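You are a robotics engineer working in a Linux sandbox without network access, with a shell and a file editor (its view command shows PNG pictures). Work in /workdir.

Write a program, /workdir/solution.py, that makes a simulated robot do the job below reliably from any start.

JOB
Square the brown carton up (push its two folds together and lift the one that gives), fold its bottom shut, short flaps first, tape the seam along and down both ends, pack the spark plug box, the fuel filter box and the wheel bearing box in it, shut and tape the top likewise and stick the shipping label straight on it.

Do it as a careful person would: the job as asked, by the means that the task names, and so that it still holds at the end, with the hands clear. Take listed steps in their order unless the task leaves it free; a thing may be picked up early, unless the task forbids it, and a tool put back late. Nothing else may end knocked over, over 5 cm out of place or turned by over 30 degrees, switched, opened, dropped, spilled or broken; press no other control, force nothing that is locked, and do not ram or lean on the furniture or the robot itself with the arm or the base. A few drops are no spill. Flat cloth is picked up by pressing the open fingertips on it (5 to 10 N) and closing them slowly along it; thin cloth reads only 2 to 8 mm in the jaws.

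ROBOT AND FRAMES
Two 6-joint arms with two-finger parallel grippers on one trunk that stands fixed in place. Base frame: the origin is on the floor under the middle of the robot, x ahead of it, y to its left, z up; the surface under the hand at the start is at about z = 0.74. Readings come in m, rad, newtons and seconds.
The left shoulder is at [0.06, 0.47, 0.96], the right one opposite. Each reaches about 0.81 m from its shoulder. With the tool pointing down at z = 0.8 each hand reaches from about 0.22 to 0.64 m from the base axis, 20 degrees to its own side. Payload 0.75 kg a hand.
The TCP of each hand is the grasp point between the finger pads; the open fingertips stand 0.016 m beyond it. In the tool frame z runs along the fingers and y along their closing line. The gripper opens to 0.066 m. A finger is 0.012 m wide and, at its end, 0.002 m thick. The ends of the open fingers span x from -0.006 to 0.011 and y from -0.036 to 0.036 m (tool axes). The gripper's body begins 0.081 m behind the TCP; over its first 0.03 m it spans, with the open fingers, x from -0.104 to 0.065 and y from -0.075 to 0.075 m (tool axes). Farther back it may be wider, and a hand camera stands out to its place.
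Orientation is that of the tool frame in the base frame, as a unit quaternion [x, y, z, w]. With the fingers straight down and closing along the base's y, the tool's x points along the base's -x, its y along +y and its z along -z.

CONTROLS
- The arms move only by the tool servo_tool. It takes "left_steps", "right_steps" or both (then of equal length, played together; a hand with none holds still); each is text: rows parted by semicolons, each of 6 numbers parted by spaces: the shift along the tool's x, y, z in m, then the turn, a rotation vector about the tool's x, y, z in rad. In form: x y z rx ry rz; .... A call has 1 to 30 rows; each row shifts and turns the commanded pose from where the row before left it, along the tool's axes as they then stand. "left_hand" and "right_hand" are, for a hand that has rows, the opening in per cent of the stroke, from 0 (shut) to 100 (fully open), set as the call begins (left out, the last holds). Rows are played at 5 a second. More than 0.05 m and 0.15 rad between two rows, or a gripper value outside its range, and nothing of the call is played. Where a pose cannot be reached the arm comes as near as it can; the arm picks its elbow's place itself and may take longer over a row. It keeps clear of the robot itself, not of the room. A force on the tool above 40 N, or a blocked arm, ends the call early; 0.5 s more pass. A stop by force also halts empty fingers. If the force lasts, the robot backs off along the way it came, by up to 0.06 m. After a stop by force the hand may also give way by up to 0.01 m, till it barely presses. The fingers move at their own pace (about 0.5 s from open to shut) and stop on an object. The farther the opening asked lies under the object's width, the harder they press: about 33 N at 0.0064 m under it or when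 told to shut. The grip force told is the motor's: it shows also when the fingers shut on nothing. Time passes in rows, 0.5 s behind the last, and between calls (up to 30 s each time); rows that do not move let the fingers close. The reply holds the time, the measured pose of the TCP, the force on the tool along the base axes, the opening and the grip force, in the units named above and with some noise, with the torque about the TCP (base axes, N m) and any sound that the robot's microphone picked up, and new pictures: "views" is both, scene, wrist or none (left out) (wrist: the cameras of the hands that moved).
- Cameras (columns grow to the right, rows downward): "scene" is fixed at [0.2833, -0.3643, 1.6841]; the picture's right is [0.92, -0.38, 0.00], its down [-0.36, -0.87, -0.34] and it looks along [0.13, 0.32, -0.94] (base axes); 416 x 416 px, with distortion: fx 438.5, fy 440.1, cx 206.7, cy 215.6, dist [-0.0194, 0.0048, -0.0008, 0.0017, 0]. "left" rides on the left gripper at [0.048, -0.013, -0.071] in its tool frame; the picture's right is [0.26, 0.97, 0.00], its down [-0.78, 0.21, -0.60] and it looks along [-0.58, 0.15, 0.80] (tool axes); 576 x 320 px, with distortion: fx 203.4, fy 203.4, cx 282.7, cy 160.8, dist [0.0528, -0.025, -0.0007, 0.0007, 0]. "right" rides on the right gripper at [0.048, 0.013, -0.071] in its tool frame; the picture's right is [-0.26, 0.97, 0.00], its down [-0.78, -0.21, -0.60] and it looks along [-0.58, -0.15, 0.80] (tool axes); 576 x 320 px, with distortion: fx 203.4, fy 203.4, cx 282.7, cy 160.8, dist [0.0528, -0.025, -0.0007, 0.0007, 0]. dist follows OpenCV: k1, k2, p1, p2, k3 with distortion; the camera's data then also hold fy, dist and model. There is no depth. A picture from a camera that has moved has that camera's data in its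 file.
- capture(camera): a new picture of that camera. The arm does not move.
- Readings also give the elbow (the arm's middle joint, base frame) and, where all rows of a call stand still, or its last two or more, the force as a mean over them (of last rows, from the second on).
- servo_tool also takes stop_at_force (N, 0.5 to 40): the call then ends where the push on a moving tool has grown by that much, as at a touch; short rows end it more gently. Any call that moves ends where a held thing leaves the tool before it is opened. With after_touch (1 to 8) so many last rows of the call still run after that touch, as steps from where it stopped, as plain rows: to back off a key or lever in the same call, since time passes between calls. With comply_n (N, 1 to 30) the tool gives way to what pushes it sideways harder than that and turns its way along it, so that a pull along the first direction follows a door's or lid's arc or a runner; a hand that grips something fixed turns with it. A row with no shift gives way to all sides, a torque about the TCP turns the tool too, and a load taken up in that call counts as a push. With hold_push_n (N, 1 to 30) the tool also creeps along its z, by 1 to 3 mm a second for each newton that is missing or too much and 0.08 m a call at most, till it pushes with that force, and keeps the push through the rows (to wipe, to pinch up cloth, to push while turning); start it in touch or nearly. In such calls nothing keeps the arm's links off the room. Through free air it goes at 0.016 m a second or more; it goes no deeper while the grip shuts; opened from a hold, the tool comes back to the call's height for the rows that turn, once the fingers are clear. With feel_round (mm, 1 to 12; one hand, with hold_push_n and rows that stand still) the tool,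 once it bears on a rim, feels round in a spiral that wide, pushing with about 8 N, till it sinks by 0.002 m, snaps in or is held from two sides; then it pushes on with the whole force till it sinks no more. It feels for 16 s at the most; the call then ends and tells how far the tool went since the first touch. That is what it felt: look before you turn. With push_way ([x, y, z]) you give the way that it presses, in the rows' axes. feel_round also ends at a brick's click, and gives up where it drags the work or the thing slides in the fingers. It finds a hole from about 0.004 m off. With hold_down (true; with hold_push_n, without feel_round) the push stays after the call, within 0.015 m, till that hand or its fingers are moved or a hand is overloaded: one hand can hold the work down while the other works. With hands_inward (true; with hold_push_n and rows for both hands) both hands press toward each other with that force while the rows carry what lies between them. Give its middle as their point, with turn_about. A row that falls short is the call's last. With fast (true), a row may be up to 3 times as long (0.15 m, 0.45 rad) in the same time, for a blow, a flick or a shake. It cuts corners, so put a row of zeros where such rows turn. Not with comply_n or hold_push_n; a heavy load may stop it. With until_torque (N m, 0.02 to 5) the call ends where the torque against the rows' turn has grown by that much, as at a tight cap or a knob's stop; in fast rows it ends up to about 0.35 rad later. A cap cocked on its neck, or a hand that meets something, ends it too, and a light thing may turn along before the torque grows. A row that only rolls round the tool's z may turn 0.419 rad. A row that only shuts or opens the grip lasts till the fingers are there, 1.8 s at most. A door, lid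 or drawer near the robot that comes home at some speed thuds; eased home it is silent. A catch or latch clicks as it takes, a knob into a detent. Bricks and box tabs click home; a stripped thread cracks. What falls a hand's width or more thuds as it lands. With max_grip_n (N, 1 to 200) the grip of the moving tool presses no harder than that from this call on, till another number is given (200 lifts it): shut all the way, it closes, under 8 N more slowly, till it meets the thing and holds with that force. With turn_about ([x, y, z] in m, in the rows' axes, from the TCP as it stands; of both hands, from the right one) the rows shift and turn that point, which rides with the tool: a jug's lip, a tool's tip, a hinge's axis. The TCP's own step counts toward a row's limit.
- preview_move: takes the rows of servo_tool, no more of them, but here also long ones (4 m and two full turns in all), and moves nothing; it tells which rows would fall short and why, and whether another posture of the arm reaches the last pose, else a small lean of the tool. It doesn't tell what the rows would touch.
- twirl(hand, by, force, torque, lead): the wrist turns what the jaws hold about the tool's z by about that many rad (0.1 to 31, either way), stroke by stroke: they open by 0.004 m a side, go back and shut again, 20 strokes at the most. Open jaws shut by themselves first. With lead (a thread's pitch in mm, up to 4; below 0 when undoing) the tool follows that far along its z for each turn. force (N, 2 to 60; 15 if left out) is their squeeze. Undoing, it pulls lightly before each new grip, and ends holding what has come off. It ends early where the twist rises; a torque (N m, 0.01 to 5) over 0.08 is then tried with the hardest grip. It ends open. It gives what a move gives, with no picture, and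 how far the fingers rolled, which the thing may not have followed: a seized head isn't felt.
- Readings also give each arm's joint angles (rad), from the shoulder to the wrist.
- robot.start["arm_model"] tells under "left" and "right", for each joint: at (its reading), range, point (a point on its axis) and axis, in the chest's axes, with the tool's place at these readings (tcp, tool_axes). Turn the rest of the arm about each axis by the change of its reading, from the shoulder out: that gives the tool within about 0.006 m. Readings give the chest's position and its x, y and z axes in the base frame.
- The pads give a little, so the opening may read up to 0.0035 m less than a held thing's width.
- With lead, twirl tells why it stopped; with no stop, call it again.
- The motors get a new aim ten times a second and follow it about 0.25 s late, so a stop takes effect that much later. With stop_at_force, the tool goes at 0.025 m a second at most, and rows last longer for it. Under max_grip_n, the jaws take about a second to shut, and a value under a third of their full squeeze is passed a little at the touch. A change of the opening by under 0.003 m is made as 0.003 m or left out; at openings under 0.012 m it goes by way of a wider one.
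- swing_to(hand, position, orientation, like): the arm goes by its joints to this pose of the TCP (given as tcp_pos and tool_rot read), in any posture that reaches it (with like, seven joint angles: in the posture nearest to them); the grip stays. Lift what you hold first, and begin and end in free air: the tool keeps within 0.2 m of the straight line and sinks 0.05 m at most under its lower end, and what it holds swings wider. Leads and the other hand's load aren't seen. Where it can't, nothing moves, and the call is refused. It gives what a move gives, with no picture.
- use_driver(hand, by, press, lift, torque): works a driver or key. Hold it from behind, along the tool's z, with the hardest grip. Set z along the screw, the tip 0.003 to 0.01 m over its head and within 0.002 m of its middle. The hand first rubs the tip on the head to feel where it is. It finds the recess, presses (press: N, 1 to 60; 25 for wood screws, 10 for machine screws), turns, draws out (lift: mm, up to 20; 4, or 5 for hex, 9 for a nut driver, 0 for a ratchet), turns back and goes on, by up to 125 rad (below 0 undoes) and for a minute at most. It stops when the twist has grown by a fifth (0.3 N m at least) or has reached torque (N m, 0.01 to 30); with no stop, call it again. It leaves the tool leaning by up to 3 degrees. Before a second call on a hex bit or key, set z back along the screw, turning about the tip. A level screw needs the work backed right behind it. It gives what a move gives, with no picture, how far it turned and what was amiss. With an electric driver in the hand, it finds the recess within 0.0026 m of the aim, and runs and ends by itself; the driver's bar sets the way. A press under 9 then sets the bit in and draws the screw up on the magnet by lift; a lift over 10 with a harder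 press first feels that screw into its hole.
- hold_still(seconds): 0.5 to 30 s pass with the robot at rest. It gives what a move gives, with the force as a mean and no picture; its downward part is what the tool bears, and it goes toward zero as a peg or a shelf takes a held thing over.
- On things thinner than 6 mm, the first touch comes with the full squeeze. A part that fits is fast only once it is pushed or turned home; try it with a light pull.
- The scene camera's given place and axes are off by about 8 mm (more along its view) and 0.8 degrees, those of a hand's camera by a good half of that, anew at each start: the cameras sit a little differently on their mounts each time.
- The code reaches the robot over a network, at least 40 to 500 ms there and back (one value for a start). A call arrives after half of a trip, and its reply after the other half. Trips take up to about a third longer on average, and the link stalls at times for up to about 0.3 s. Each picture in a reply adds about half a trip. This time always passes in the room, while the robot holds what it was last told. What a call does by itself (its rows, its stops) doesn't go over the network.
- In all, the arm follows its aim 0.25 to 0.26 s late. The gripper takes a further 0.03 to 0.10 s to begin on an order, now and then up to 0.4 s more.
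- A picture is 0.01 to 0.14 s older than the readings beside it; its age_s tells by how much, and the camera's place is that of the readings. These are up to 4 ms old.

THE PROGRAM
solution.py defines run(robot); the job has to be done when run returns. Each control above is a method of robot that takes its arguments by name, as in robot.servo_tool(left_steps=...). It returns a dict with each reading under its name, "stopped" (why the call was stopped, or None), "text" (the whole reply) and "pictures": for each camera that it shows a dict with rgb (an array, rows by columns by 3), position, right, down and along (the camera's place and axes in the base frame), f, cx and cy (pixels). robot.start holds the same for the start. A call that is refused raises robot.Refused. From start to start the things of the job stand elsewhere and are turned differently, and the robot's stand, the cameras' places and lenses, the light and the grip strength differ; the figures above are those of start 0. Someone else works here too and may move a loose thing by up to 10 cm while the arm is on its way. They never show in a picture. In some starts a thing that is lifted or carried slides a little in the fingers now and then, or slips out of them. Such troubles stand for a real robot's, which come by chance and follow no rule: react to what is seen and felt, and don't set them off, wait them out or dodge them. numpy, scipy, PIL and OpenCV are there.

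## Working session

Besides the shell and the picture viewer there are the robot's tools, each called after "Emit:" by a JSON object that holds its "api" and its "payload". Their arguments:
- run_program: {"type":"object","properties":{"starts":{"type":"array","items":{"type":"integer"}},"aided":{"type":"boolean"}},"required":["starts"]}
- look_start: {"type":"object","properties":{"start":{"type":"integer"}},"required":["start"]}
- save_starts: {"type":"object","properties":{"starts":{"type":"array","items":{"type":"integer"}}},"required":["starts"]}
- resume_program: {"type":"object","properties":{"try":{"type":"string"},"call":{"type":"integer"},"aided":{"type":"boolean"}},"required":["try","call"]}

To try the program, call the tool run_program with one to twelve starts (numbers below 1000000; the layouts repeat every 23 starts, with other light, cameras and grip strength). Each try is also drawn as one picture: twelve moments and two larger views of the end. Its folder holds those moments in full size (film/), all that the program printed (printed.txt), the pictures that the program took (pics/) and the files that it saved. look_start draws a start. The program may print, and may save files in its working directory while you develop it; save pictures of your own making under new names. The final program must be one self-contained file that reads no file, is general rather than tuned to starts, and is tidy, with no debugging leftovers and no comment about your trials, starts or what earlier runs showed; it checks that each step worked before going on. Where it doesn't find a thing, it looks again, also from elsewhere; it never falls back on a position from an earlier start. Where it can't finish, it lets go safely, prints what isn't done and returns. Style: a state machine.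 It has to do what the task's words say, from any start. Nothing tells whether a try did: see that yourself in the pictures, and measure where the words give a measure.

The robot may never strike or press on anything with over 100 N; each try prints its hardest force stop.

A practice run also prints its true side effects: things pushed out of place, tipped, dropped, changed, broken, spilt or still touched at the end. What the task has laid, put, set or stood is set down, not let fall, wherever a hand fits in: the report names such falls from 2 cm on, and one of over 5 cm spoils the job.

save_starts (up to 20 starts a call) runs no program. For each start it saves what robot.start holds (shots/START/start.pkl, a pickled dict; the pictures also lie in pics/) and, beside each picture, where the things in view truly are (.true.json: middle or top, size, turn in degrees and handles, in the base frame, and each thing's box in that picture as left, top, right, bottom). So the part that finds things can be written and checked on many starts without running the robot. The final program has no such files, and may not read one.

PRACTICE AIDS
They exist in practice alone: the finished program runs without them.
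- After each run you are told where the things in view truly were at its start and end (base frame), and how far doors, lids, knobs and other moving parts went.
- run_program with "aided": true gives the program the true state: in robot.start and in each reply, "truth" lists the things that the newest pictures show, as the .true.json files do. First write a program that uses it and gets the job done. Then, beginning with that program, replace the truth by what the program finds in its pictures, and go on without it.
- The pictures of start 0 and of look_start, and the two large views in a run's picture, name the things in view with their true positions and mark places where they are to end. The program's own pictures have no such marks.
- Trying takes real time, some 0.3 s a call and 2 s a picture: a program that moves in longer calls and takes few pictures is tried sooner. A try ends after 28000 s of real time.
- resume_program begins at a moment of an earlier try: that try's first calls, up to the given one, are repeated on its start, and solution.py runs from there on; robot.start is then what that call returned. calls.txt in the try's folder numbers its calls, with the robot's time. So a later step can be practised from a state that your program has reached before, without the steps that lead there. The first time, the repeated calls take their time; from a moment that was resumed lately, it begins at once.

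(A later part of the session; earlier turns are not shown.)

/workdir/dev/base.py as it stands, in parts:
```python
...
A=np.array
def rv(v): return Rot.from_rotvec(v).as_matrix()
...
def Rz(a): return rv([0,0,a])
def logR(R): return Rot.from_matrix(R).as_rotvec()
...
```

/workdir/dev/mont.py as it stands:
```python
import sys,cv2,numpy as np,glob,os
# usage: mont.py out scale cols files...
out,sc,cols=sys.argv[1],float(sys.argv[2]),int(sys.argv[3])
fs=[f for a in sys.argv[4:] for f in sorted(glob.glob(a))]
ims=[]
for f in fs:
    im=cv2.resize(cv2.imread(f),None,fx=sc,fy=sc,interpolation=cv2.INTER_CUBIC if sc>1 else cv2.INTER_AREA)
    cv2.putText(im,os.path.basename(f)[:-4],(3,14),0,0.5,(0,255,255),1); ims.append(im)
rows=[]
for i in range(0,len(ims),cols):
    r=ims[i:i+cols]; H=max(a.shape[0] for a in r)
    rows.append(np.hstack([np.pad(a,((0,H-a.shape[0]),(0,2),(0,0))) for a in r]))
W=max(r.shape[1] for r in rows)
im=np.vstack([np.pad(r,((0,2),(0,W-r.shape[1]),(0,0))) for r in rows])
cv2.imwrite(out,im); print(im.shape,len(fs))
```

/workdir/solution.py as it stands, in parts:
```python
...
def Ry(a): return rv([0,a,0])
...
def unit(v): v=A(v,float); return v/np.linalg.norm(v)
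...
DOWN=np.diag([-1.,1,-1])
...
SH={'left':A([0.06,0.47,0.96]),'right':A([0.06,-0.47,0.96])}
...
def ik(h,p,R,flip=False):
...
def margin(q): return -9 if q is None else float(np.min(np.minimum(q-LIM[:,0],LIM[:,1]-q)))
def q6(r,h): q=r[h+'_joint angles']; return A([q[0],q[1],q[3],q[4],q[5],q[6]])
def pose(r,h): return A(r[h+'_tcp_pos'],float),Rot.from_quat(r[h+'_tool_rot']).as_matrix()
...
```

View /workdir/v/a.png

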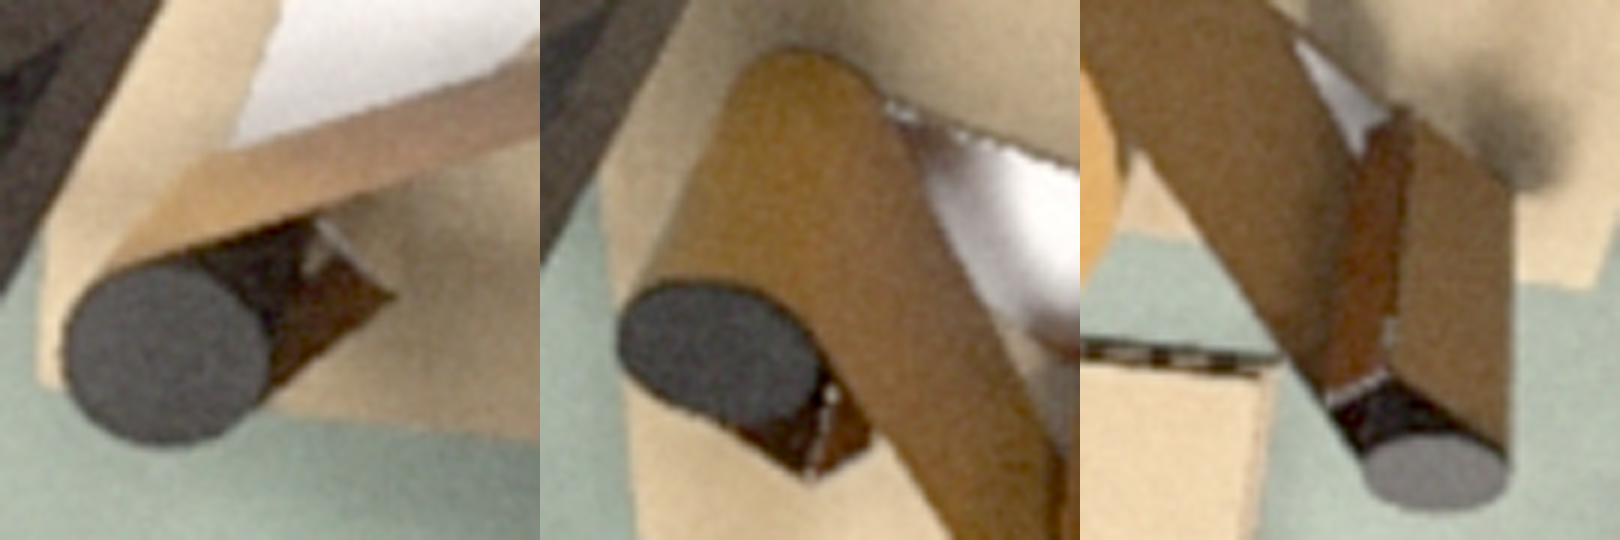

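```bash
cd /workdir; cat > dev/cam.py <<'E'
import json,sys
sys.path.insert(0,'/workdir/dev')
from base import *
class Cam:
    def __init__(s,d,img=None):
        s.p=A(d['position'],float); R=np.column_stack([d['right'],d['down'],d['along']]); u,_,v=np.linalg.svd(R); s.R=u@v
        s.K=A([[d['f'],0,d['cx']],[0,d.get('fy',d['f']),d['cy']],[0,0,1.]]); s.dist=A(d.get('dist',[0]*5),float); s.img=img
    def proj(s,P):
        X=(A(P,float).reshape(-1,3)-s.p)@s.R
        z=np.maximum(X[:,2],1e-3); x=X[:,0]/z; y=X[:,1]/z; r2=np.minimum(x*x+y*y,3.0); k1,k2,p1,p2,k3=s.dist
        g=1+k1*r2+k2*r2*r2+k3*r2**3
        return np.column_stack([(x*g+2*p1*x*y+p2*(r2+2*x*x))*s.K[0,0]+s.K[0,2],(y*g+p1*(r2+2*y*y)+2*p2*x*y)*s.K[1,1]+s.K[1,2]])
    def ray(s,uv):
        n=cv2.undistortPoints(A(uv,float).reshape(-1,1,2),s.K,s.dist).reshape(-1,2)
        return np.column_stack([n,np.ones(len(n))])@s.R.T
    def plane(s,uv,z):
        d=s.ray(uv); return s.p+d*((z-s.p[2])/d[:,2])[:,None]
def load(f):
    f=f[:-4] if f.endswith('.png') else f
    return Cam(json.load(open(f+'.json')),cv2.imread(f+'.png'))
def draw(im,c,pts,col=(0,255,255),sc=1,closed=True):
    pts=A(pts,float)
    if closed: pts=np.vstack([pts,pts[:1]])
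    P=np.vstack([np.linspace(a,b,12) for a,b in zip(pts[:-1],pts[1:])])
    ok=((P-c.p)@c.R[:,2])>0.01
    uv=(c.proj(P[ok])+0.5)*sc-0.5
    if len(uv)>1: cv2.polylines(im,[np.round(np.clip(uv,-5000,5000)*8).astype(np.int32)],False,col,1,cv2.LINE_AA,3)
def rect(cx,cy,z,sx,sy,yaw=0):
    R=Rz(yaw); return A([[cx,cy,z]])+A([[a*sx/2,b*sy/2,0] for a,b in[(-1,-1),(1,-1),(1,1),(-1,1)]])@R.T
def ortho(c,z,x0,x1,y0,y1,res):
    xs=np.arange(x1,x0,-res); ys=np.arange(y1,y0,-res)
    X,Y=np.meshgrid(xs,ys,indexing='ij'); uv=c.proj(np.stack([X,Y,np.full_like(X,z)],-1)).reshape(*X.shape,2).astype(np.float32)
    return cv2.remap(c.img,uv[...,0],uv[...,1],cv2.INTER_CUBIC)
E
python3 - <<'E'
import sys; sys.path.insert(0,'dev')
from cam import *
ims=[]
for f in ['000_left','007_left','010_left','018_left','000_right','021_right']:
    c=load('runs/004_start20/pics/'+f); im=c.img.copy()
    draw(im,c,rect(.48,.34,.746,.35,.16)); draw(im,c,rect(.48,-.295,.746,.35,.22)); draw(im,c,rect(.465,.03,.75,.25,.37)); draw(im,c,rect(.56,-.315,.821,.114,.076))
    draw(im,c,rect(.435,-.24,.77,.048,.048));draw(im,c,rect(.43,-.35,.78,.036,.07))
    ims.append(im)
cv2.imwrite('v/a.png',np.vstack([np.hstack(ims[i:i+2]) for i in (0,2,4)]))
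E
```

```text
(no output)
```

View /workdir/v/a.png

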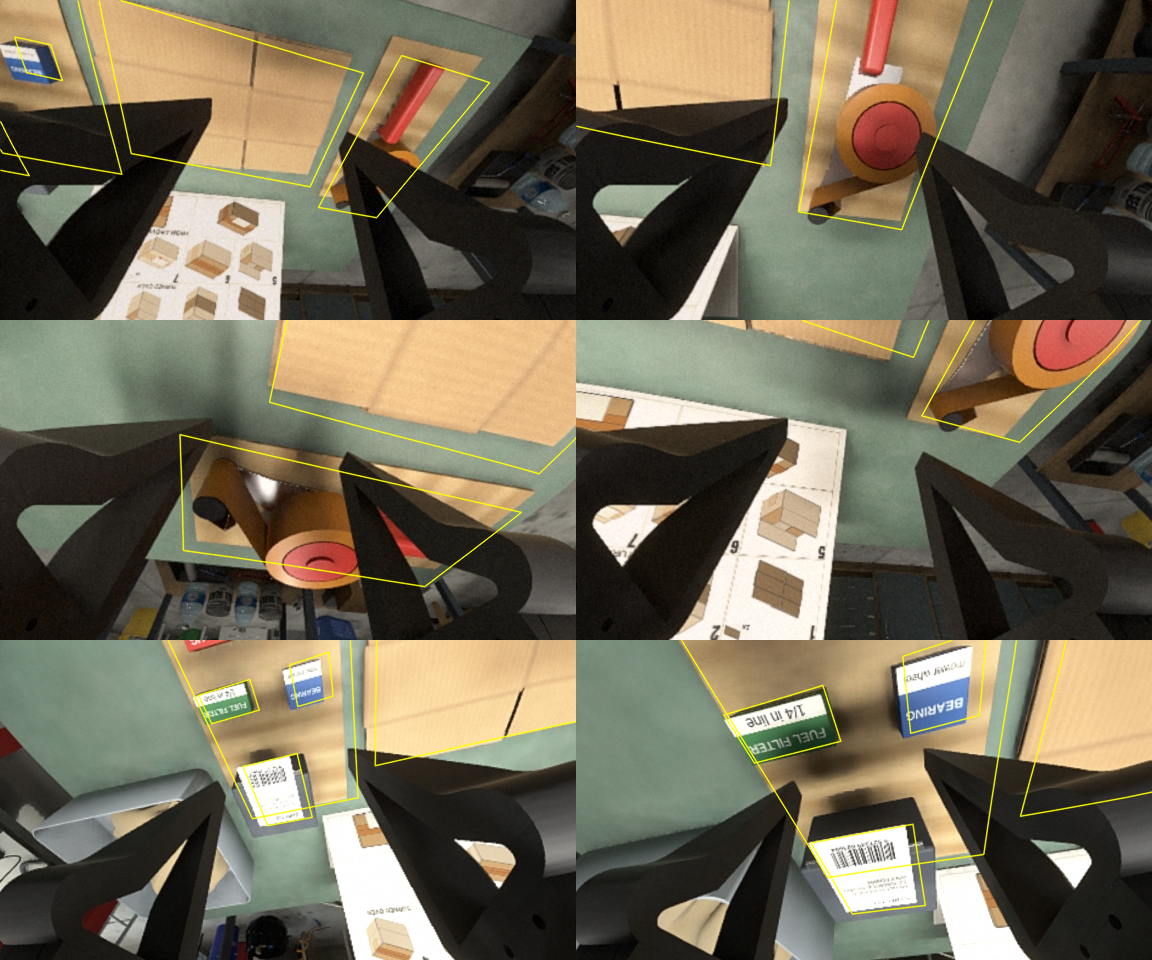

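```bash
cd /workdir; cat > dev/bot.py <<'E'
import sys; sys.path.insert(0,'/workdir/dev')
from cam import *
import os
def txt(rs): return '; '.join(' '.join('%.6f'%x for x in r) for r in rs)
class Bot:
    def __init__(s,robot):
        s.robot=robot; s.r=robot.start; s.cmd={h:pose(s.r,h) for h in SH}; s.log=[]; s.n=0; s.f=open('log.txt','w'); s.t0=time.time(); s.pics=[]
        s.truth={}; s.take(s.r,'start',{})
    def say(s,*a): print(*a,file=s.f,flush=True)
    def take(s,r,name,kw):
        s.r={**s.r,**r}
        for t in r.get('truth') or []: s.truth[t['name']]=t
        e={k:v for k,v in r.items() if k!='pictures'}; e.update(call=name,kw=kw,cmd=dict(s.cmd),wall=time.time()-s.t0,pics={})
        for c,p in (r.get('pictures') or {}).items():
            e['pics'][c]={k:v for k,v in p.items() if k!='rgb'}; fn='p%03d_%s.png'%(s.n,c); e['pics'][c]['file']=fn
            cv2.imwrite(fn,p['rgb'][...,::-1])
        s.log.append(e)
        with open('log.pkl','ab') as f: pickle.dump(e,f)
        return r
    def call(s,name,**kw):
        r=getattr(s.robot,name)(**kw); s.n+=1
        return s.take(r,name,kw)
def readlog(d):
    out=[]
    with open(d+'/log.pkl','rb') as f:
        while True:
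            try: out.append(pickle.load(f))
            except EOFError: return out
E
cat > dev/e1.py <<'E'
from bot import *
def run(robot):
    b=Bot(robot); rng=np.random.default_rng(1)
    def swing(h,p,R):
        q=ik(h,p,R); b.cmd[h]=(A(p),R)
        try:
            r=b.call('swing_to',hand=h,position=list(map(float,p)),orientation=Rot.from_matrix(R).as_quat().tolist(),like=[q[0],q[1],0.0,*q[2:]])
        except robot.Refused as e:
            b.say('refused',e); return False
        pm,Rm=pose(r,h); b.say(h,r['clock'],'%.0f'%(time.time()-b.t0),(pm-p)*1000,(q6(r,h)-q)/D,r['stopped']); return True
    for h,o in (('left','right'),('right','left')):
        sg=1 if h=='left' else -1
        swing(o,A([0.28,-sg*0.5,1.0]),Rz(-sg*0.2)@DOWN)
        n=0
        while n<36:
            p=A([rng.uniform(.25,.55),sg*rng.uniform(-0.05,.4),rng.uniform(.93,1.08)])
            az=math.atan2(p[1]-SH[h][1],p[0]-0.06)
            R=Rz(az+rng.uniform(-.8,.8))@Ry(-rng.uniform(-0.5,1.45))@DOWN@Rz(rng.uniform(-2.9,2.9))
            q=ik(h,p,R)
            if margin(q)<0.2 or q[2]<0.5 or abs(q[4])<0.3 or abs(q[3])>2: continue
            cp=p+R@A([.048,-sg*.013,-.071]); d=R@unit([-0.35,sg*0.15,0.9])
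            if d[2]>-0.55: continue
            hit=cp+d*(0.745-cp[2])/d[2]
            if not(0.3<hit[0]<0.65 and -0.35<hit[1]<0.4): continue
            if not swing(h,p,R): continue
            b.call('capture',camera=h); n+=1
            if n%9==0: b.call('capture',camera='scene')
E
cat > dev/use.sh <<'E'
#!/bin/bash
printf "import sys; sys.path.insert(0,'/workdir/dev')\n" > /workdir/solution.py; cat /workdir/dev/$1.py >> /workdir/solution.py; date
E
chmod +x dev/use.sh; dev/use.sh e1
```

```text
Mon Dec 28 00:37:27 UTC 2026
```

Emit:
{"api": "run_program", "payload": {"starts": [22,21]}}

```text
start 22: the program ran to its end; ended at 259 s after 154 calls; force stops 0; side effects: none; picture: runs/005_start22/film.png
truly, at the start (base frame, m): spark plug box middle [0.355, -0.325, 0.759], turned -90.0 degrees; brown carton inside top [0.42, 0.105, 0.818], turned -90.0 degrees; fuel filter box middle [0.43, -0.35, 0.763], turned -90.0 degrees; wheel bearing box middle [0.435, -0.24, 0.758], turned -90.0 degrees; shipping label middle [0.56, -0.315, 0.821], turned -90.0 degrees; brown carton front bottom flap middle [0.376, 0.105, 0.742], turned to 0.0 degrees (shut 90.0, open 0.0); brown carton left bottom flap middle [0.38, 0.14, 0.748], turned to 0.0 degrees (shut 90.0, open 0.0); spares board middle [0.48, -0.295, 0.743], turned -90.0 degrees; brown carton back bottom flap middle [0.376, -0.045, 0.751], turned to 0.0 degrees (shut 90.0, open 0.0); brown carton left wall middle [0.465, 0.14, 0.748], turned to 2.0 degrees (shut 90.0, open 0.0); brown carton right bottom flap middle [0.38, -0.08, 0.744], turned to -0.0 degrees (shut 90.0, open 0.0); label feeder middle [0.586, -0.315, 0.783], turned -90.0 degrees; brown carton back wall middle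 [0.465, -0.045, 0.751], turned to 178.0 degrees (shut 90.0, open 0.0); brown carton left top flap middle [0.55, 0.14, 0.748], turned to 0.0 degrees (shut 90.0, open 0.0); brown carton front top flap middle [0.554, 0.105, 0.742], turned to 0.0 degrees (shut 90.0, open 0.0); brown carton back top flap middle [0.554, -0.045, 0.751], turned to 0.0 degrees (shut 90.0, open 0.0)
truly, at the end (base frame, m): spark plug box middle [0.355, -0.325, 0.759], turned -90.0 degrees; brown carton inside top [0.42, 0.105, 0.818], turned -90.0 degrees; fuel filter box middle [0.43, -0.35, 0.763], turned -90.0 degrees; wheel bearing box middle [0.435, -0.24, 0.758], turned -90.0 degrees; shipping label middle [0.56, -0.315, 0.821], turned -90.0 degrees; brown carton back bottom flap middle [0.376, -0.045, 0.751], turned to 0.0 degrees (shut 90.0, open 0.0); brown carton back wall middle [0.465, -0.045, 0.751], turned to 178.0 degrees (shut 90.0, open 0.0); brown carton front bottom flap middle [0.376, 0.105, 0.742], turned to 0.0 degrees (shut 90.0, open 0.0); red tape gun middle [0.479, 0.34, 0.775], turned 0.0 degrees; spares board middle [0.48, -0.295, 0.743], turned -90.0 degrees; tape gun board middle [0.48, 0.34, 0.743], turned -90.0 degrees; brown carton left bottom flap middle [0.38, 0.14, 0.748], turned to 0.0 degrees (shut 90.0, open 0.0); brown carton back top flap middle [0.554, -0.045, 0.751], turned to 0.0 degrees (shut 90.0, open 0.0); brown carton left wall middle [0.465, 0.14, 0.748], turned to 2.0 degrees (shut 90.0, open 0.0); label feeder middle [0.586, -0.315, 0.783], turned -90.0 degrees; brown carton front top flap middle [0.554, 0.105, 0.742], turned to 0.0 degrees (shut 90.0, open 0.0)
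truly, parts that move: brown carton front bottom flap turns from 90 (shut) to 0 (open) degrees: 0 at the start, 0 to 0 on the way, 0 at the end; brown carton left bottom flap turns from 90 (shut) to 0 (open) degrees: 0 at the start, 0 to 0 on the way, 0 at the end; brown carton back bottom flap turns from 90 (shut) to 0 (open) degrees: 0 at the start, 0 to 0 on the way, 0 at the end; brown carton left wall turns from 90 (shut) to 0 (open) degrees: 2 at the start, 2 to 2 on the way, 2 at the end; brown carton right bottom flap turns from 90 (shut) to 0 (open) degrees: -0 at the start, -0 to -0 on the way, -0 at the end; brown carton back wall turns from 90 (shut) to 0 (open) degrees: 178 at the start, 178 to 178 on the way, 178 at the end; brown carton left top flap turns from 90 (shut) to 0 (open) degrees: 0 at the start, 0 to 0 on the way, 0 at the end; brown carton front top flap turns from 90 (shut) to 0 (open) degrees: 0 at the start, 0 to 0 on the way, 0 at the end

start 21: the program ran to its end; ended at 201 s after 154 calls; force stops 0; side effects: none; picture: runs/005_start21/film.png
truly, at the start (base frame, m): spark plug box middle [0.355, -0.325, 0.759], turned -90.0 degrees; brown carton inside top [0.42, 0.105, 0.818], turned -90.0 degrees; fuel filter box middle [0.43, -0.35, 0.763], turned -90.0 degrees; wheel bearing box middle [0.435, -0.24, 0.758], turned -90.0 degrees; shipping label middle [0.56, -0.315, 0.821], turned -90.0 degrees; brown carton left bottom flap middle [0.38, 0.14, 0.748], turned to 0.0 degrees (shut 90.0, open 0.0); brown carton front bottom flap middle [0.376, 0.105, 0.742], turned to 0.0 degrees (shut 90.0, open 0.0); brown carton left wall middle [0.465, 0.14, 0.748], turned to 2.0 degrees (shut 90.0, open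 0.0); label feeder middle [0.586, -0.315, 0.783], turned -90.0 degrees; brown carton back bottom flap middle [0.376, -0.045, 0.751], turned to 0.0 degrees (shut 90.0, open 0.0); spares board middle [0.48, -0.295, 0.743], turned -90.0 degrees; brown carton back wall middle [0.465, -0.045, 0.751], turned to 178.0 degrees (shut 90.0, open 0.0); brown carton right bottom flap middle [0.38, -0.08, 0.744], turned to -0.0 degrees (shut 90.0, open 0.0); brown carton left top flap middle [0.55, 0.14, 0.748], turned to 0.0 degrees (shut 90.0, open 0.0); brown carton front top flap middle [0.554, 0.105, 0.742], turned to 0.0 degrees (shut 90.0, open 0.0); brown carton right wall middle [0.465, -0.08, 0.744], turned to 2.0 degrees (shut 90.0, open 0.0)
truly, at the end (base frame, m): spark plug box middle [0.355, -0.325, 0.759], turned -90.0 degrees; brown carton inside top [0.42, 0.105, 0.818], turned -90.0 degrees; fuel filter box middle [0.43, -0.35, 0.763], turned -90.0 degrees; wheel bearing box middle [0.435, -0.24, 0.758], turned -90.0 degrees; shipping label middle [0.56, -0.315, 0.821], turned -90.0 degrees; brown carton back bottom flap middle [0.376, -0.045, 0.751], turned to 0.0 degrees (shut 90.0, open 0.0); brown carton back wall middle [0.465, -0.045, 0.751], turned to 178.0 degrees (shut 90.0, open 0.0); brown carton front bottom flap middle [0.376, 0.105, 0.742], turned to 0.0 degrees (shut 90.0, open 0.0); red tape gun middle [0.479, 0.34, 0.775], turned 0.0 degrees; spares board middle [0.48, -0.295, 0.743], turned -90.0 degrees; brown carton left bottom flap middle [0.38, 0.14, 0.748], turned to 0.0 degrees (shut 90.0, open 0.0); brown carton back top flap middle [0.554, -0.045, 0.751], turned to 0.0 degrees (shut 90.0, open 0.0); tape gun board middle [0.48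, 0.34, 0.743], turned -90.0 degrees; brown carton left wall middle [0.465, 0.14, 0.748], turned to 2.0 degrees (shut 90.0, open 0.0); label feeder middle [0.586, -0.315, 0.783], turned -90.0 degrees; brown carton front top flap middle [0.554, 0.105, 0.742], turned to 0.0 degrees (shut 90.0, open 0.0)
truly, parts that move: brown carton left bottom flap turns from 90 (shut) to 0 (open) degrees: 0 at the start, 0 to 0 on the way, 0 at the end; brown carton front bottom flap turns from 90 (shut) to 0 (open) degrees: 0 at the start, 0 to 0 on the way, 0 at the end; brown carton left wall turns from 90 (shut) to 0 (open) degrees: 2 at the start, 2 to 2 on the way, 2 at the end; brown carton back bottom flap turns from 90 (shut) to 0 (open) degrees: 0 at the start, 0 to 0 on the way, 0 at the end; brown carton back wall turns from 90 (shut) to 0 (open) degrees: 178 at the start, 178 to 178 on the way, 178 at the end; brown carton right bottom flap turns from 90 (shut) to 0 (open) degrees: -0 at the start, -0 to -0 on the way, -0 at the end; brown carton left top flap turns from 90 (shut) to 0 (open) degrees: 0 at the start, 0 to 0 on the way, 0 at the end; brown carton front top flap turns from 90 (shut) to 0 (open) degrees: 0 at the start, 0 to 0 on the way, 0 at the end
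```

```bash
cd /workdir; awk 'NR%4==1' runs/005_start22/log.txt | cut -c1-170; tail -1 runs/005_start21/log.txt; ls runs/005_start22/pics | wc -l; python3 dev/mont.py v/a.png 0.5 6 'runs/005_start22/p0[0-4]*_left.png'
```

```text
right 1.8 2 [ 1.1  0.5 -4.4] [ 0.1448  1.3284 -0.1363  0.      0.149  -0.0844] None
left 13.1 12 [  3.1345  -2.4991 -12.9582] [ 0.0576  1.9466  0.1743  0.0328 -0.4878 -0.2577] None
left 26.3 24 [-2.789   0.1396 -5.2626] [ 0.141   0.2918  0.5055  0.087  -0.0845 -0.5513] None
left 39.2 37 [-0.7316  4.2813 -4.638 ] [-0.2439 -0.1411  1.1155 -0.0407 -0.515  -0.4035] None
left 50.8 48 [-0.5494 -0.9612 -7.5773] [ 0.2318  1.6254 -0.0962  0.0795  0.0934  0.0284] None
left 66.8 62 [  2.1568  -2.4607 -18.7202] [ 0.0839  2.4155 -0.3084 -0.3683  0.6845 -0.2283] None
left 80.7 74 [ -0.4249   1.7237 -13.9785] [-0.1796  1.8775  0.069   0.645   0.0384 -1.1583] None
left 95.1 87 [ -0.2198  -0.9143 -21.4878] [ 0.071   2.4989 -0.0524 -0.0415  0.2694 -0.1644] None
left 110.3 101 [  2.0187  -0.9447 -26.6599] [-0.1113  2.7366 -0.0431 -0.2112  0.3253  0.046 ] None
left 121.4 110 [-0.7704  2.7654 -6.9423] [-0.0713  0.4477  0.4799 -0.2827  0.2732 -0.2106] None
right 133.5 121 [ 4.3423 -0.218  -7.6473] [-0.3268  1.4885 -0.3223 -0.5523  0.1008  0.4573] None
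right 149.1 134 [-1.8033 -0.5646 -5.3176] [ 0.1996  0.0791  0.93   -0.1148 -0.4629 -0.2241] None
right 164.1 146 [  1.757    0.1944 -27.1154] [-0.1747  2.5372  0.6715  0.0121 -0.1174 -0.1551] None
right 180.0 159 [  0.1925  -1.8769 -27.6677] [-0.193   2.695  -0.0464  0.1018  0.2128 -0.7106] None
right 192.8 170 [-1.5999  0.4367 -9.8438] [ 0.2961  0.4888  1.0314 -0.3222 -0.1008  0.0284] None
right 208.2 183 [ -0.4488  -3.9566 -11.0632] [-0.2321  0.4958  0.847  -0.236  -0.0496  0.063 ] None
right 222.6 194 [-1.4585 -1.9212 -6.8078] [-0.1203  0.1893  0.9091 -0.0469 -0.3748  0.3138] None
right 239.3 208 [-2.2771  1.128  -7.3675] [ 0.2974  0.3713  0.7334  0.026  -0.0597  0.3734] None
right 254.5 219 [  0.0003  -3.4624 -11.9013] [-0.081   0.678   0.4335 -0.1713  0.3876 -0.1281] None
right 200.4 189 [  2.3359   2.2186 -15.0634] [-0.1377  2.3441 -0.3308 -0.0916 -0.3149  0.7016] None
166
(648, 1740, 3) 24
```

View /workdir/v/a.png

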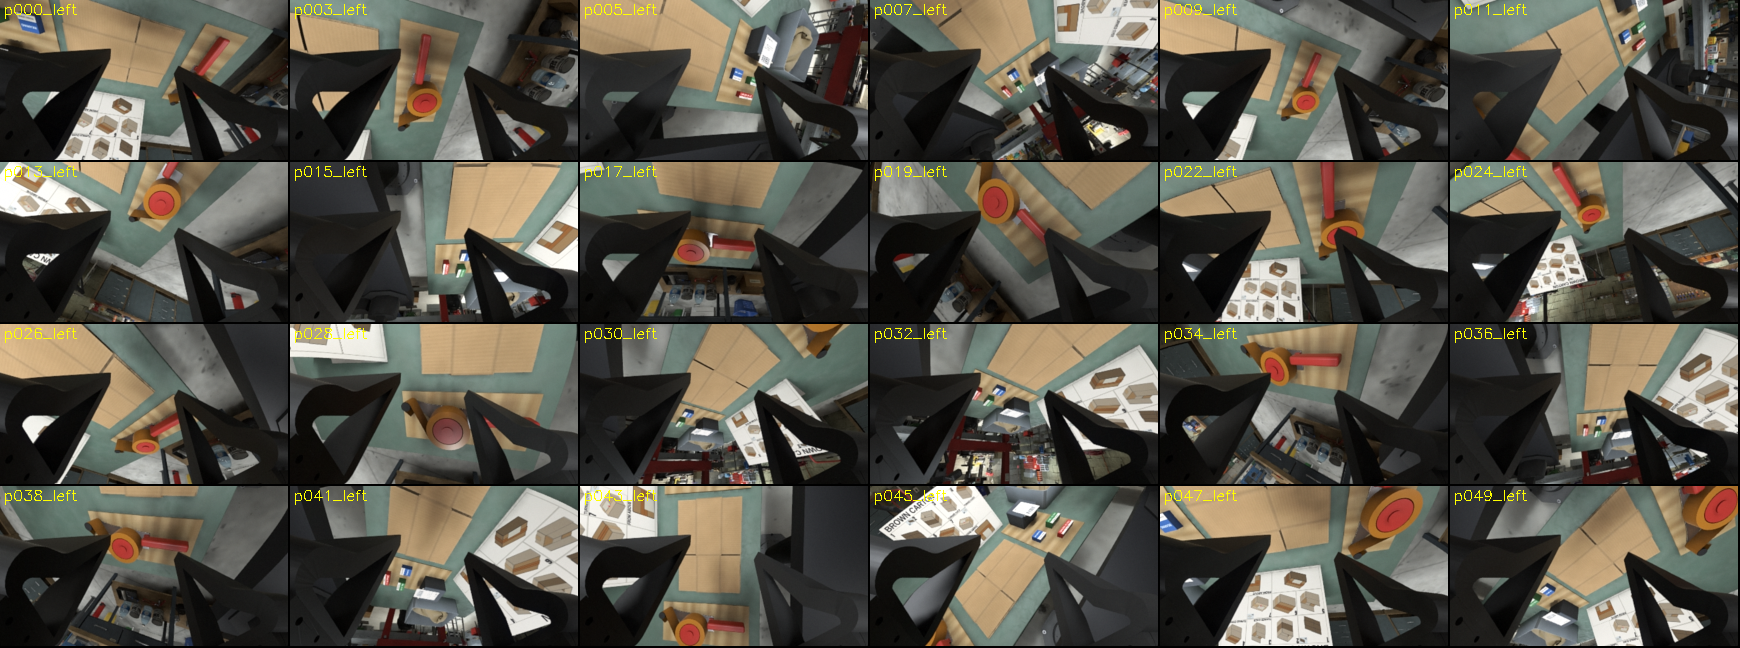

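```bash
cd /workdir; cat > dev/pnp.py <<'E'
from bot import *
from scipy.optimize import least_squares
from scipy import ndimage as ndi
def edges(img):
    f=cv2.GaussianBlur(img.astype(np.float32),(0,0),1.0); B,G,R=f[...,0],f[...,1],f[...,2]
    rg=np.log((R+4)/(G+4)); gb=np.log((G+4)/(B+4))
    teal=(rg<-0.09)&(gb>-0.06)&(gb<0.35)&(G>35); tan=(rg>0.08)&(rg<0.42)&(gb>0.18)&(gb<0.75)&(G>45)
    s=(R-G)/cv2.GaussianBlur(R+G+8,(0,0),3)
    gx=cv2.Sobel(s,cv2.CV_32F,1,0,ksize=3)/8; gy=cv2.Sobel(s,cv2.CV_32F,0,1,ksize=3)/8
    gx=cv2.GaussianBlur(gx,(0,0),0.7); gy=cv2.GaussianBlur(gy,(0,0),0.7); m=np.hypot(gx,gy)
    v,u=np.nonzero(m>0.022); n=np.column_stack([gx[v,u],gy[v,u]])/m[v,u][:,None]; P=np.column_stack([u,v]).astype(float)
    smp=lambda a,Q,o=1: ndi.map_coordinates(a,[Q[:,1],Q[:,0]],order=o,mode='constant')
    a,b,c=smp(m,P-n),m[v,u],smp(m,P+n); ok=(b>a)&(b>=c)
    P=P+n*(0.5*(a-c)/np.minimum(a-2*b+c,-1e-9))[:,None]
    ok&=(smp(tan.astype(np.float32),P+3.5*n)>0.9)&(smp(teal.astype(np.float32),P-3.5*n)>0.9)
    return P[ok],n[ok]
def prisms():
    return [(rect(.48,.34,0,.35,.16)[:,:2],.74,.746),(rect(.48,-.295,0,.35,.22)[:,:2],.74,.746),(rect(.465,.03,0,.25,.371)[:,:2],.741,.752)]
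def segs(cp,pr):
    S=[]
    for poly,z0,z1 in pr:
        for a,b in zip(poly,np.roll(poly,-1,0)):
            d=unit(b-a); o=A([d[1],-d[0]]); z=z0 if (cp[:2]-a)@o>0 else z1
            S.append([*a,z,*b,z,*o,0])
    return A(S)
def assoc(p,R,rays,nrm,S,gate):
    d=rays@R.T; best=np.full(len(d),gate); idx=np.full(len(d),-1)
    for i,s in enumerate(S):
        a,b,o=s[:3],s[3:6],s[6:]; N=unit(np.cross(a-p,b-p)); 
        if N@o>0: N=-N
        e=d@N; t=((p+d*((a[2]-p[2])/np.minimum(d[:,2],-1e-3))[:,None])-a)@(b-a)/((b-a)@(b-a))
        n2=(R.T@N)[:2]; n2=unit(n2)
        ok=(np.abs(e)<best)&(t>-gate*1.5)&(t<1+gate*1.5)&(nrm@n2>0.9)
        best[ok]=np.abs(e[ok]); idx[ok]=i
    return idx
def resid(p,R,rays,S,idx):
    N=np.cross(S[:,:3]-p,S[:,3:6]-p); N/=np.linalg.norm(N,axis=1)[:,None]
    return np.einsum('ij,ij->i',rays@R.T,N[idx])
def solve(c):
    P,n=edges(c.img); rays=c.ray(P)@c.R; rays/=np.linalg.norm(rays,axis=1)[:,None]; x=np.zeros(6)
    for gate in (.14,.1,.07,.04,.025,.015,.01,.01):
        p,R=c.p+x[:3],rv(x[3:])@c.R; S=segs(p,prisms()); idx=assoc(p,R,rays,n,S,gate); ok=idx>=0
        if ok.sum()<50: return None
        def f(x):
            r=resid(c.p+x[:3],rv(x[3:])@c.R,rays[ok],S,idx[ok])/(gate/4); r=np.sign(r)*np.sqrt(np.log1p(r*r))*gate/4/0.003/2
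            return np.r_[r,x[:3]/(0.02 if gate<0.05 else 0.001),x[3:]/0.08]
        o=least_squares(f,x,method='lm'); x=o.x
    p,R=c.p+x[:3],rv(x[3:])@c.R
    return dict(p=p,R=R,H=o.jac.T@o.jac,n=int(ok.sum()),N=len(P),rms=np.std(resid(p,R,rays[ok],S,idx[ok])),rays=rays[ok],idx=idx[ok],uv=P[ok],alluv=P)
if __name__=='__main__':
  for d in sys.argv[1:]:
    L=readlog(d); out=[]; ims=[]
    for e in L:
        for h,pc in e['pics'].items():
            c=Cam(pc,cv2.imread(d+'/'+pc['file'])); s=solve(c)
            if s is None: print('fail',pc['file']); continue
            s.update(h=h,e=e,cp=c.p,cR=c.R,file=pc['file']); out.append(s)
            im=c.img.copy(); c.p,c.R=s['p'],s['R']
            for pr in prisms(): draw(im,c,np.c_[pr[0],np.full(4,pr[2])])
            for u,v in s['alluv'].astype(int): im[v,u]=(0,0,255)
            cv2.imwrite(d+'/fit_'+pc['file'],im)
    pickle.dump(out,open(d+'/pnp.pkl','wb'))
E
cd dev; time python3 pnp.py ../runs/005_start22 ../runs/005_start21; cd ..; python3 - <<'E'
import sys; sys.path.insert(0,'dev')
from bot import *
for s in pickle.load(open('runs/005_start22/pnp.pkl','rb'))[::2]:
    h=s['h']; sd=np.sqrt(np.diag(np.linalg.inv(s['H'])))
    if h=='scene': print(h,(s['p']-s['cp'])*1000,logR(s['R']@s['cR'].T)/D); continue
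    p,R=pose(s['e'],h); dR=s['R']@s['cR'].T; pt=s['p']+dR@(p-s['cp'])
    print(h[0],s['n'],s['N'],'%.1f'%(s['rms']*203),'sd',np.round(sd[:3].max()*1000,1),'dp',np.round((pt-p)*1000),'w',np.round(logR(dR)/D,1),'tool',np.round(R.T@logR(dR)/D,1),np.round(q6(s['e'],h),1))
E
```

```text
scene [15.2057 -8.1387 -1.5242] [-0.3882  1.1585 -0.1053]
l 1006 1128 0.6 sd 1.0 dp [ 3. -9.  2.] w [ 0.2 -2.1  0.4] tool [-0.2 -2.1 -0.4] [0.9 0.5 1.  0.  1.7 0.9]
real	0m16.357s
user	0m15.873s
sys	0m0.565s
Traceback (most recent call last):
  File "<stdin>", line 6, in <module>
  File "/workdir/dev/base.py", line 42, in pose
    def pose(r,h): return A(r[h+'_tcp_pos'],float),Rot.from_quat(r[h+'_tool_rot']).as_matrix()
                            ~^^^^^^^^^^^^^^
KeyError: 'left_tcp_pos'
```

```bash
cd /workdir; python3 - <<'E'
s=open('dev/bot.py').read()
s=s.replace("try: out.append(pickle.load(f))","try: e=pickle.load(f); out.append({**(out[-1] if out else {}),**e})")
open('dev/bot.py','w').write(s)
E
cd dev; python3 pnp.py ../runs/005_start22 ../runs/005_start21; cd ..; cat > dev/show.py <<'E'
import sys; sys.path.insert(0,'dev')
from bot import *
for s in pickle.load(open(sys.argv[1]+'/pnp.pkl','rb'))[::2]:
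    h=s['h']; sd=np.sqrt(np.diag(np.linalg.inv(s['H'])))
    if h=='scene': print(h,(s['p']-s['cp'])*1000,logR(s['R']@s['cR'].T)/D); continue
    p,R=pose(s['e'],h); dR=s['R']@s['cR'].T; pt=s['p']+dR@(p-s['cp'])
    print(h[0],s['n'],'%.1f'%(s['rms']*203),'sd',np.round(sd[:3].max()*1000,1),'dp',np.round((pt-p)*1000),'w',np.round(logR(dR)/D,1),'tool',np.round(R.T@logR(dR)/D,1),np.round(q6(s['e'],h),1))
E
python3 dev/show.py runs/005_start22
```

```text
scene [15.2057 -8.1387 -1.5242] [-0.3882  1.1585 -0.1053]
l 1006 0.6 sd 1.0 dp [ 3. -9.  2.] w [ 0.2 -2.1  0.4] tool [-0.2 -2.1 -0.4] [0.9 0.5 1.  0.  1.7 0.9]
l 624 0.5 sd 1.7 dp [-3. -3. -2.] w [-1.4 -0.8 -1.2] tool [-1.9  0.1  0.4] [ 1.1  0.4  1.3 -0.4  0.9 -1.7]
l 814 0.4 sd 1.9 dp [5. 1. 4.] w [-0.3 -1.9  0.1] tool [ 0.5 -1.8 -0.1] [0.7 0.1 1.6 0.1 1.7 0.8]
l 568 0.5 sd 4.1 dp [ 18. -10.   5.] w [2.3 0.4 0.4] tool [-2.3 -0.   0.1] [ 0.3 -0.1  1.8  0.1  1.1  0.5]
l 543 0.6 sd 2.4 dp [ 3. -3.  7.] w [ 0.3 -1.9 -0.3] tool [ 1.9 -0.5  0.1] [0.6 0.6 1.1 0.  1.5 2.1]
scene [ 9.3423 -4.8786 -2.2608] [-0.5694  0.8144 -0.1206]
l 641 0.6 sd 2.3 dp [  3. -10.   6.] w [ 0.7 -1.6 -0.8] tool [-1.1 -1.2  1. ] [ 0.7 -0.7  2.4 -0.4  1.1  0.2]
l 807 0.5 sd 0.9 dp [1. 2. 5.] w [ 0.5 -1.3  0. ] tool [ 1.  -0.8  0.5] [0.4 0.4 1.4 0.3 1.  1.5]
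l 657 0.6 sd 4.1 dp [ -5. -22.   3.] w [ 1.2 -2.  -0.1] tool [-2.1  0.4  1. ] [ 1.   0.1  1.7 -0.   0.9 -0.2]
l 492 0.6 sd 2.9 dp [ -1. -10.   5.] w [-0.2 -1.6 -0.7] tool [-1.5 -0.1  0.8] [ 1.   0.   1.8 -0.1  1.1 -0.7]
scene [ 9.7661 -4.9514 -2.1983] [-0.566   0.839  -0.1181]
l 1043 0.7 sd 1.3 dp [ 4. -1.  1.] w [ 0.9 -1.2  0.6] tool [ 1.  -1.3  0.4] [0.7 0.1 1.6 0.5 1.  1.8]
l 699 0.4 sd 2.1 dp [ 7. -7.  3.] w [ 0.4 -1.4  0.3] tool [-1.  -1.1 -0.2] [ 0.7  0.5  1.1 -0.   1.4  0.3]
l 687 0.4 sd 1.2 dp [-0. -6.  4.] w [ 0.  -1.  -0.6] tool [0.7 0.  0.9] [ 1.  -0.1  2.2 -0.2  0.4  2.4]
l 1027 0.6 sd 0.9 dp [-3. -3.  3.] w [ 0.8 -1.3  0.6] tool [ 0.6  1.4 -0.5] [ 0.6  0.8  0.6  0.   1.7 -2.4]
scene [ 9.8278 -4.892  -2.1527] [-0.5681  0.8432 -0.1224]
l 516 0.1 sd 3.4 dp [ 3. -0.  4.] w [ 0.5 -1.8 -0.5] tool [ 1.6 -0.8  0.6] [ 0.6 -0.3  2.2 -0.1  1.1  1.9]
l 666 0.7 sd 1.5 dp [-2. -5.  2.] w [ 0.8 -1.9  0.5] tool [ 1.2 -1.8  0.4] [0.7 0.7 0.6 0.1 1.5 1.7]
l 572 0.9 sd 1.7 dp [-7.  0. -0.] w [ 0.3 -1.3  0.2] tool [0.2 1.2 0.7] [ 0.7  0.5  1.3  0.4  0.7 -2.6]
l 792 0.6 sd 2.0 dp [ 4. -5.  4.] w [ 0.2 -1.4 -0.7] tool [-1.3 -0.8  0.5] [ 0.5 -0.2  1.9 -0.3  1.3 -0.4]
scene [13.1041 -3.0092 -2.446 ] [-0.6818  1.0309 -0.1491]
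r 399 0.2 sd 3.7 dp [  4.   2. -17.] w [-1.6  4.  -3. ] tool [ 2.  -4.5  2. ] [ 0.3  0.2  1.9 -0.1  0.4  2.4]
r 606 0.7 sd 2.3 dp [10.  5. -8.] w [ 3.4  3.4 -1. ] tool [-4.9  0.1  0.8] [ 0.2  0.3  1.4  0.1  1.6 -0.5]
r 452 0.1 sd 4.9 dp [ -0. -11. -20.] w [ 0.3  4.7 -3.6] tool [ 0.9 -4.   4.2] [ 0.9 -0.6  2.6 -0.4  0.7 -2.6]
r 777 0.7 sd 1.3 dp [-10.   6.  -7.] w [ 2.6  4.6 -1.5] tool [ 2.4 -4.1  2.8] [ 0.5  0.1  1.8  0.2  1.1 -2.8]
scene [ 9.7507 -4.8513 -2.1126] [-0.5734  0.8394 -0.1117]
r 788 0.6 sd 2.0 dp [ -4. -14. -20.] w [-0.7  4.9 -1.7] tool [ 4.5 -2.3  1.6] [ 0.9  0.4  1.2 -0.3  1.3  2.7]
r 789 0.5 sd 1.6 dp [ 7. -8. -8.] w [ 1.1  4.8 -1.1] tool [-0.5  5.   0.4] [0.6 0.4 1.3 0.1 1.7 0.8]
r 738 0.3 sd 1.3 dp [ -9. -10. -14.] w [ 0.9  4.3 -1.1] tool [ 3.7 -1.3  2.3] [ 0.7  0.6  1.2 -0.   1.   2.7]
r 1090 0.7 sd 1.2 dp [ 9. -5. -9.] w [ 0.8  4.7 -0.1] tool [-4.7  0.4 -0.2] [ 1.   0.6  0.8 -0.   1.8 -0.3]
scene [ 9.1085 -1.988  -1.8114] [-0.7332  0.7958 -0.1017]
r 571 0.2 sd 2.8 dp [  3.  -7. -15.] w [ 1.3  4.9 -1.2] tool [3.7 2.2 2.9] [0.4 0.3 1.6 0.3 0.9 1.6]
r 781 0.2 sd 1.5 dp [ -2.  -1. -14.] w [ 1.6  4.3 -1.2] tool [3.5 0.2 3.2] [0.4 0.  1.9 0.4 0.8 2. ]
r 903 0.6 sd 0.8 dp [ 9. -5. -7.] w [ 1.1  5.  -1.8] tool [-3.9  3.5  1.3] [ 0.8 -0.   1.9  0.   1.4  0.2]
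r 594 0.5 sd 3.1 dp [  6.  -3. -19.] w [ 0.5  4.1 -1.7] tool [ 3.2 -0.1  3.1] [ 0.5 -0.2  2.1  0.1  0.6  1.7]
scene [10.0004 -5.3725 -2.3184] [-0.543   0.852  -0.1032]
r 506 0.6 sd 2.6 dp [ 8. 11.  6.] w [-2.   5.9 -2.7] tool [-5.8 -0.1  3.5] [ 1.2  0.3  1.5 -0.1  1.  -0.8]
r 451 0.5 sd 3.3 dp [  4.  -3. -12.] w [3.8 4.4 0.7] tool [-3.9 -4.3  1.1] [ 0.6  0.4  1.   0.2  1.4 -1.1]
r 815 0.7 sd 1.5 dp [ 8.  4. -8.] w [ 2.7  4.1 -1.4] tool [-4.9  0.4  1.2] [ 0.4  0.2  1.5  0.1  1.4 -0.5]
r 672 0.6 sd 1.2 dp [ 13. -22. -15.] w [ 1.8  5.1 -1. ] tool [2.1 3.3 3.8] [0.9 0.8 0.9 0.1 0.9 1.6]
scene [ 7.645  -2.929  -2.6088] [-0.6684  0.7232 -0.1493]
```

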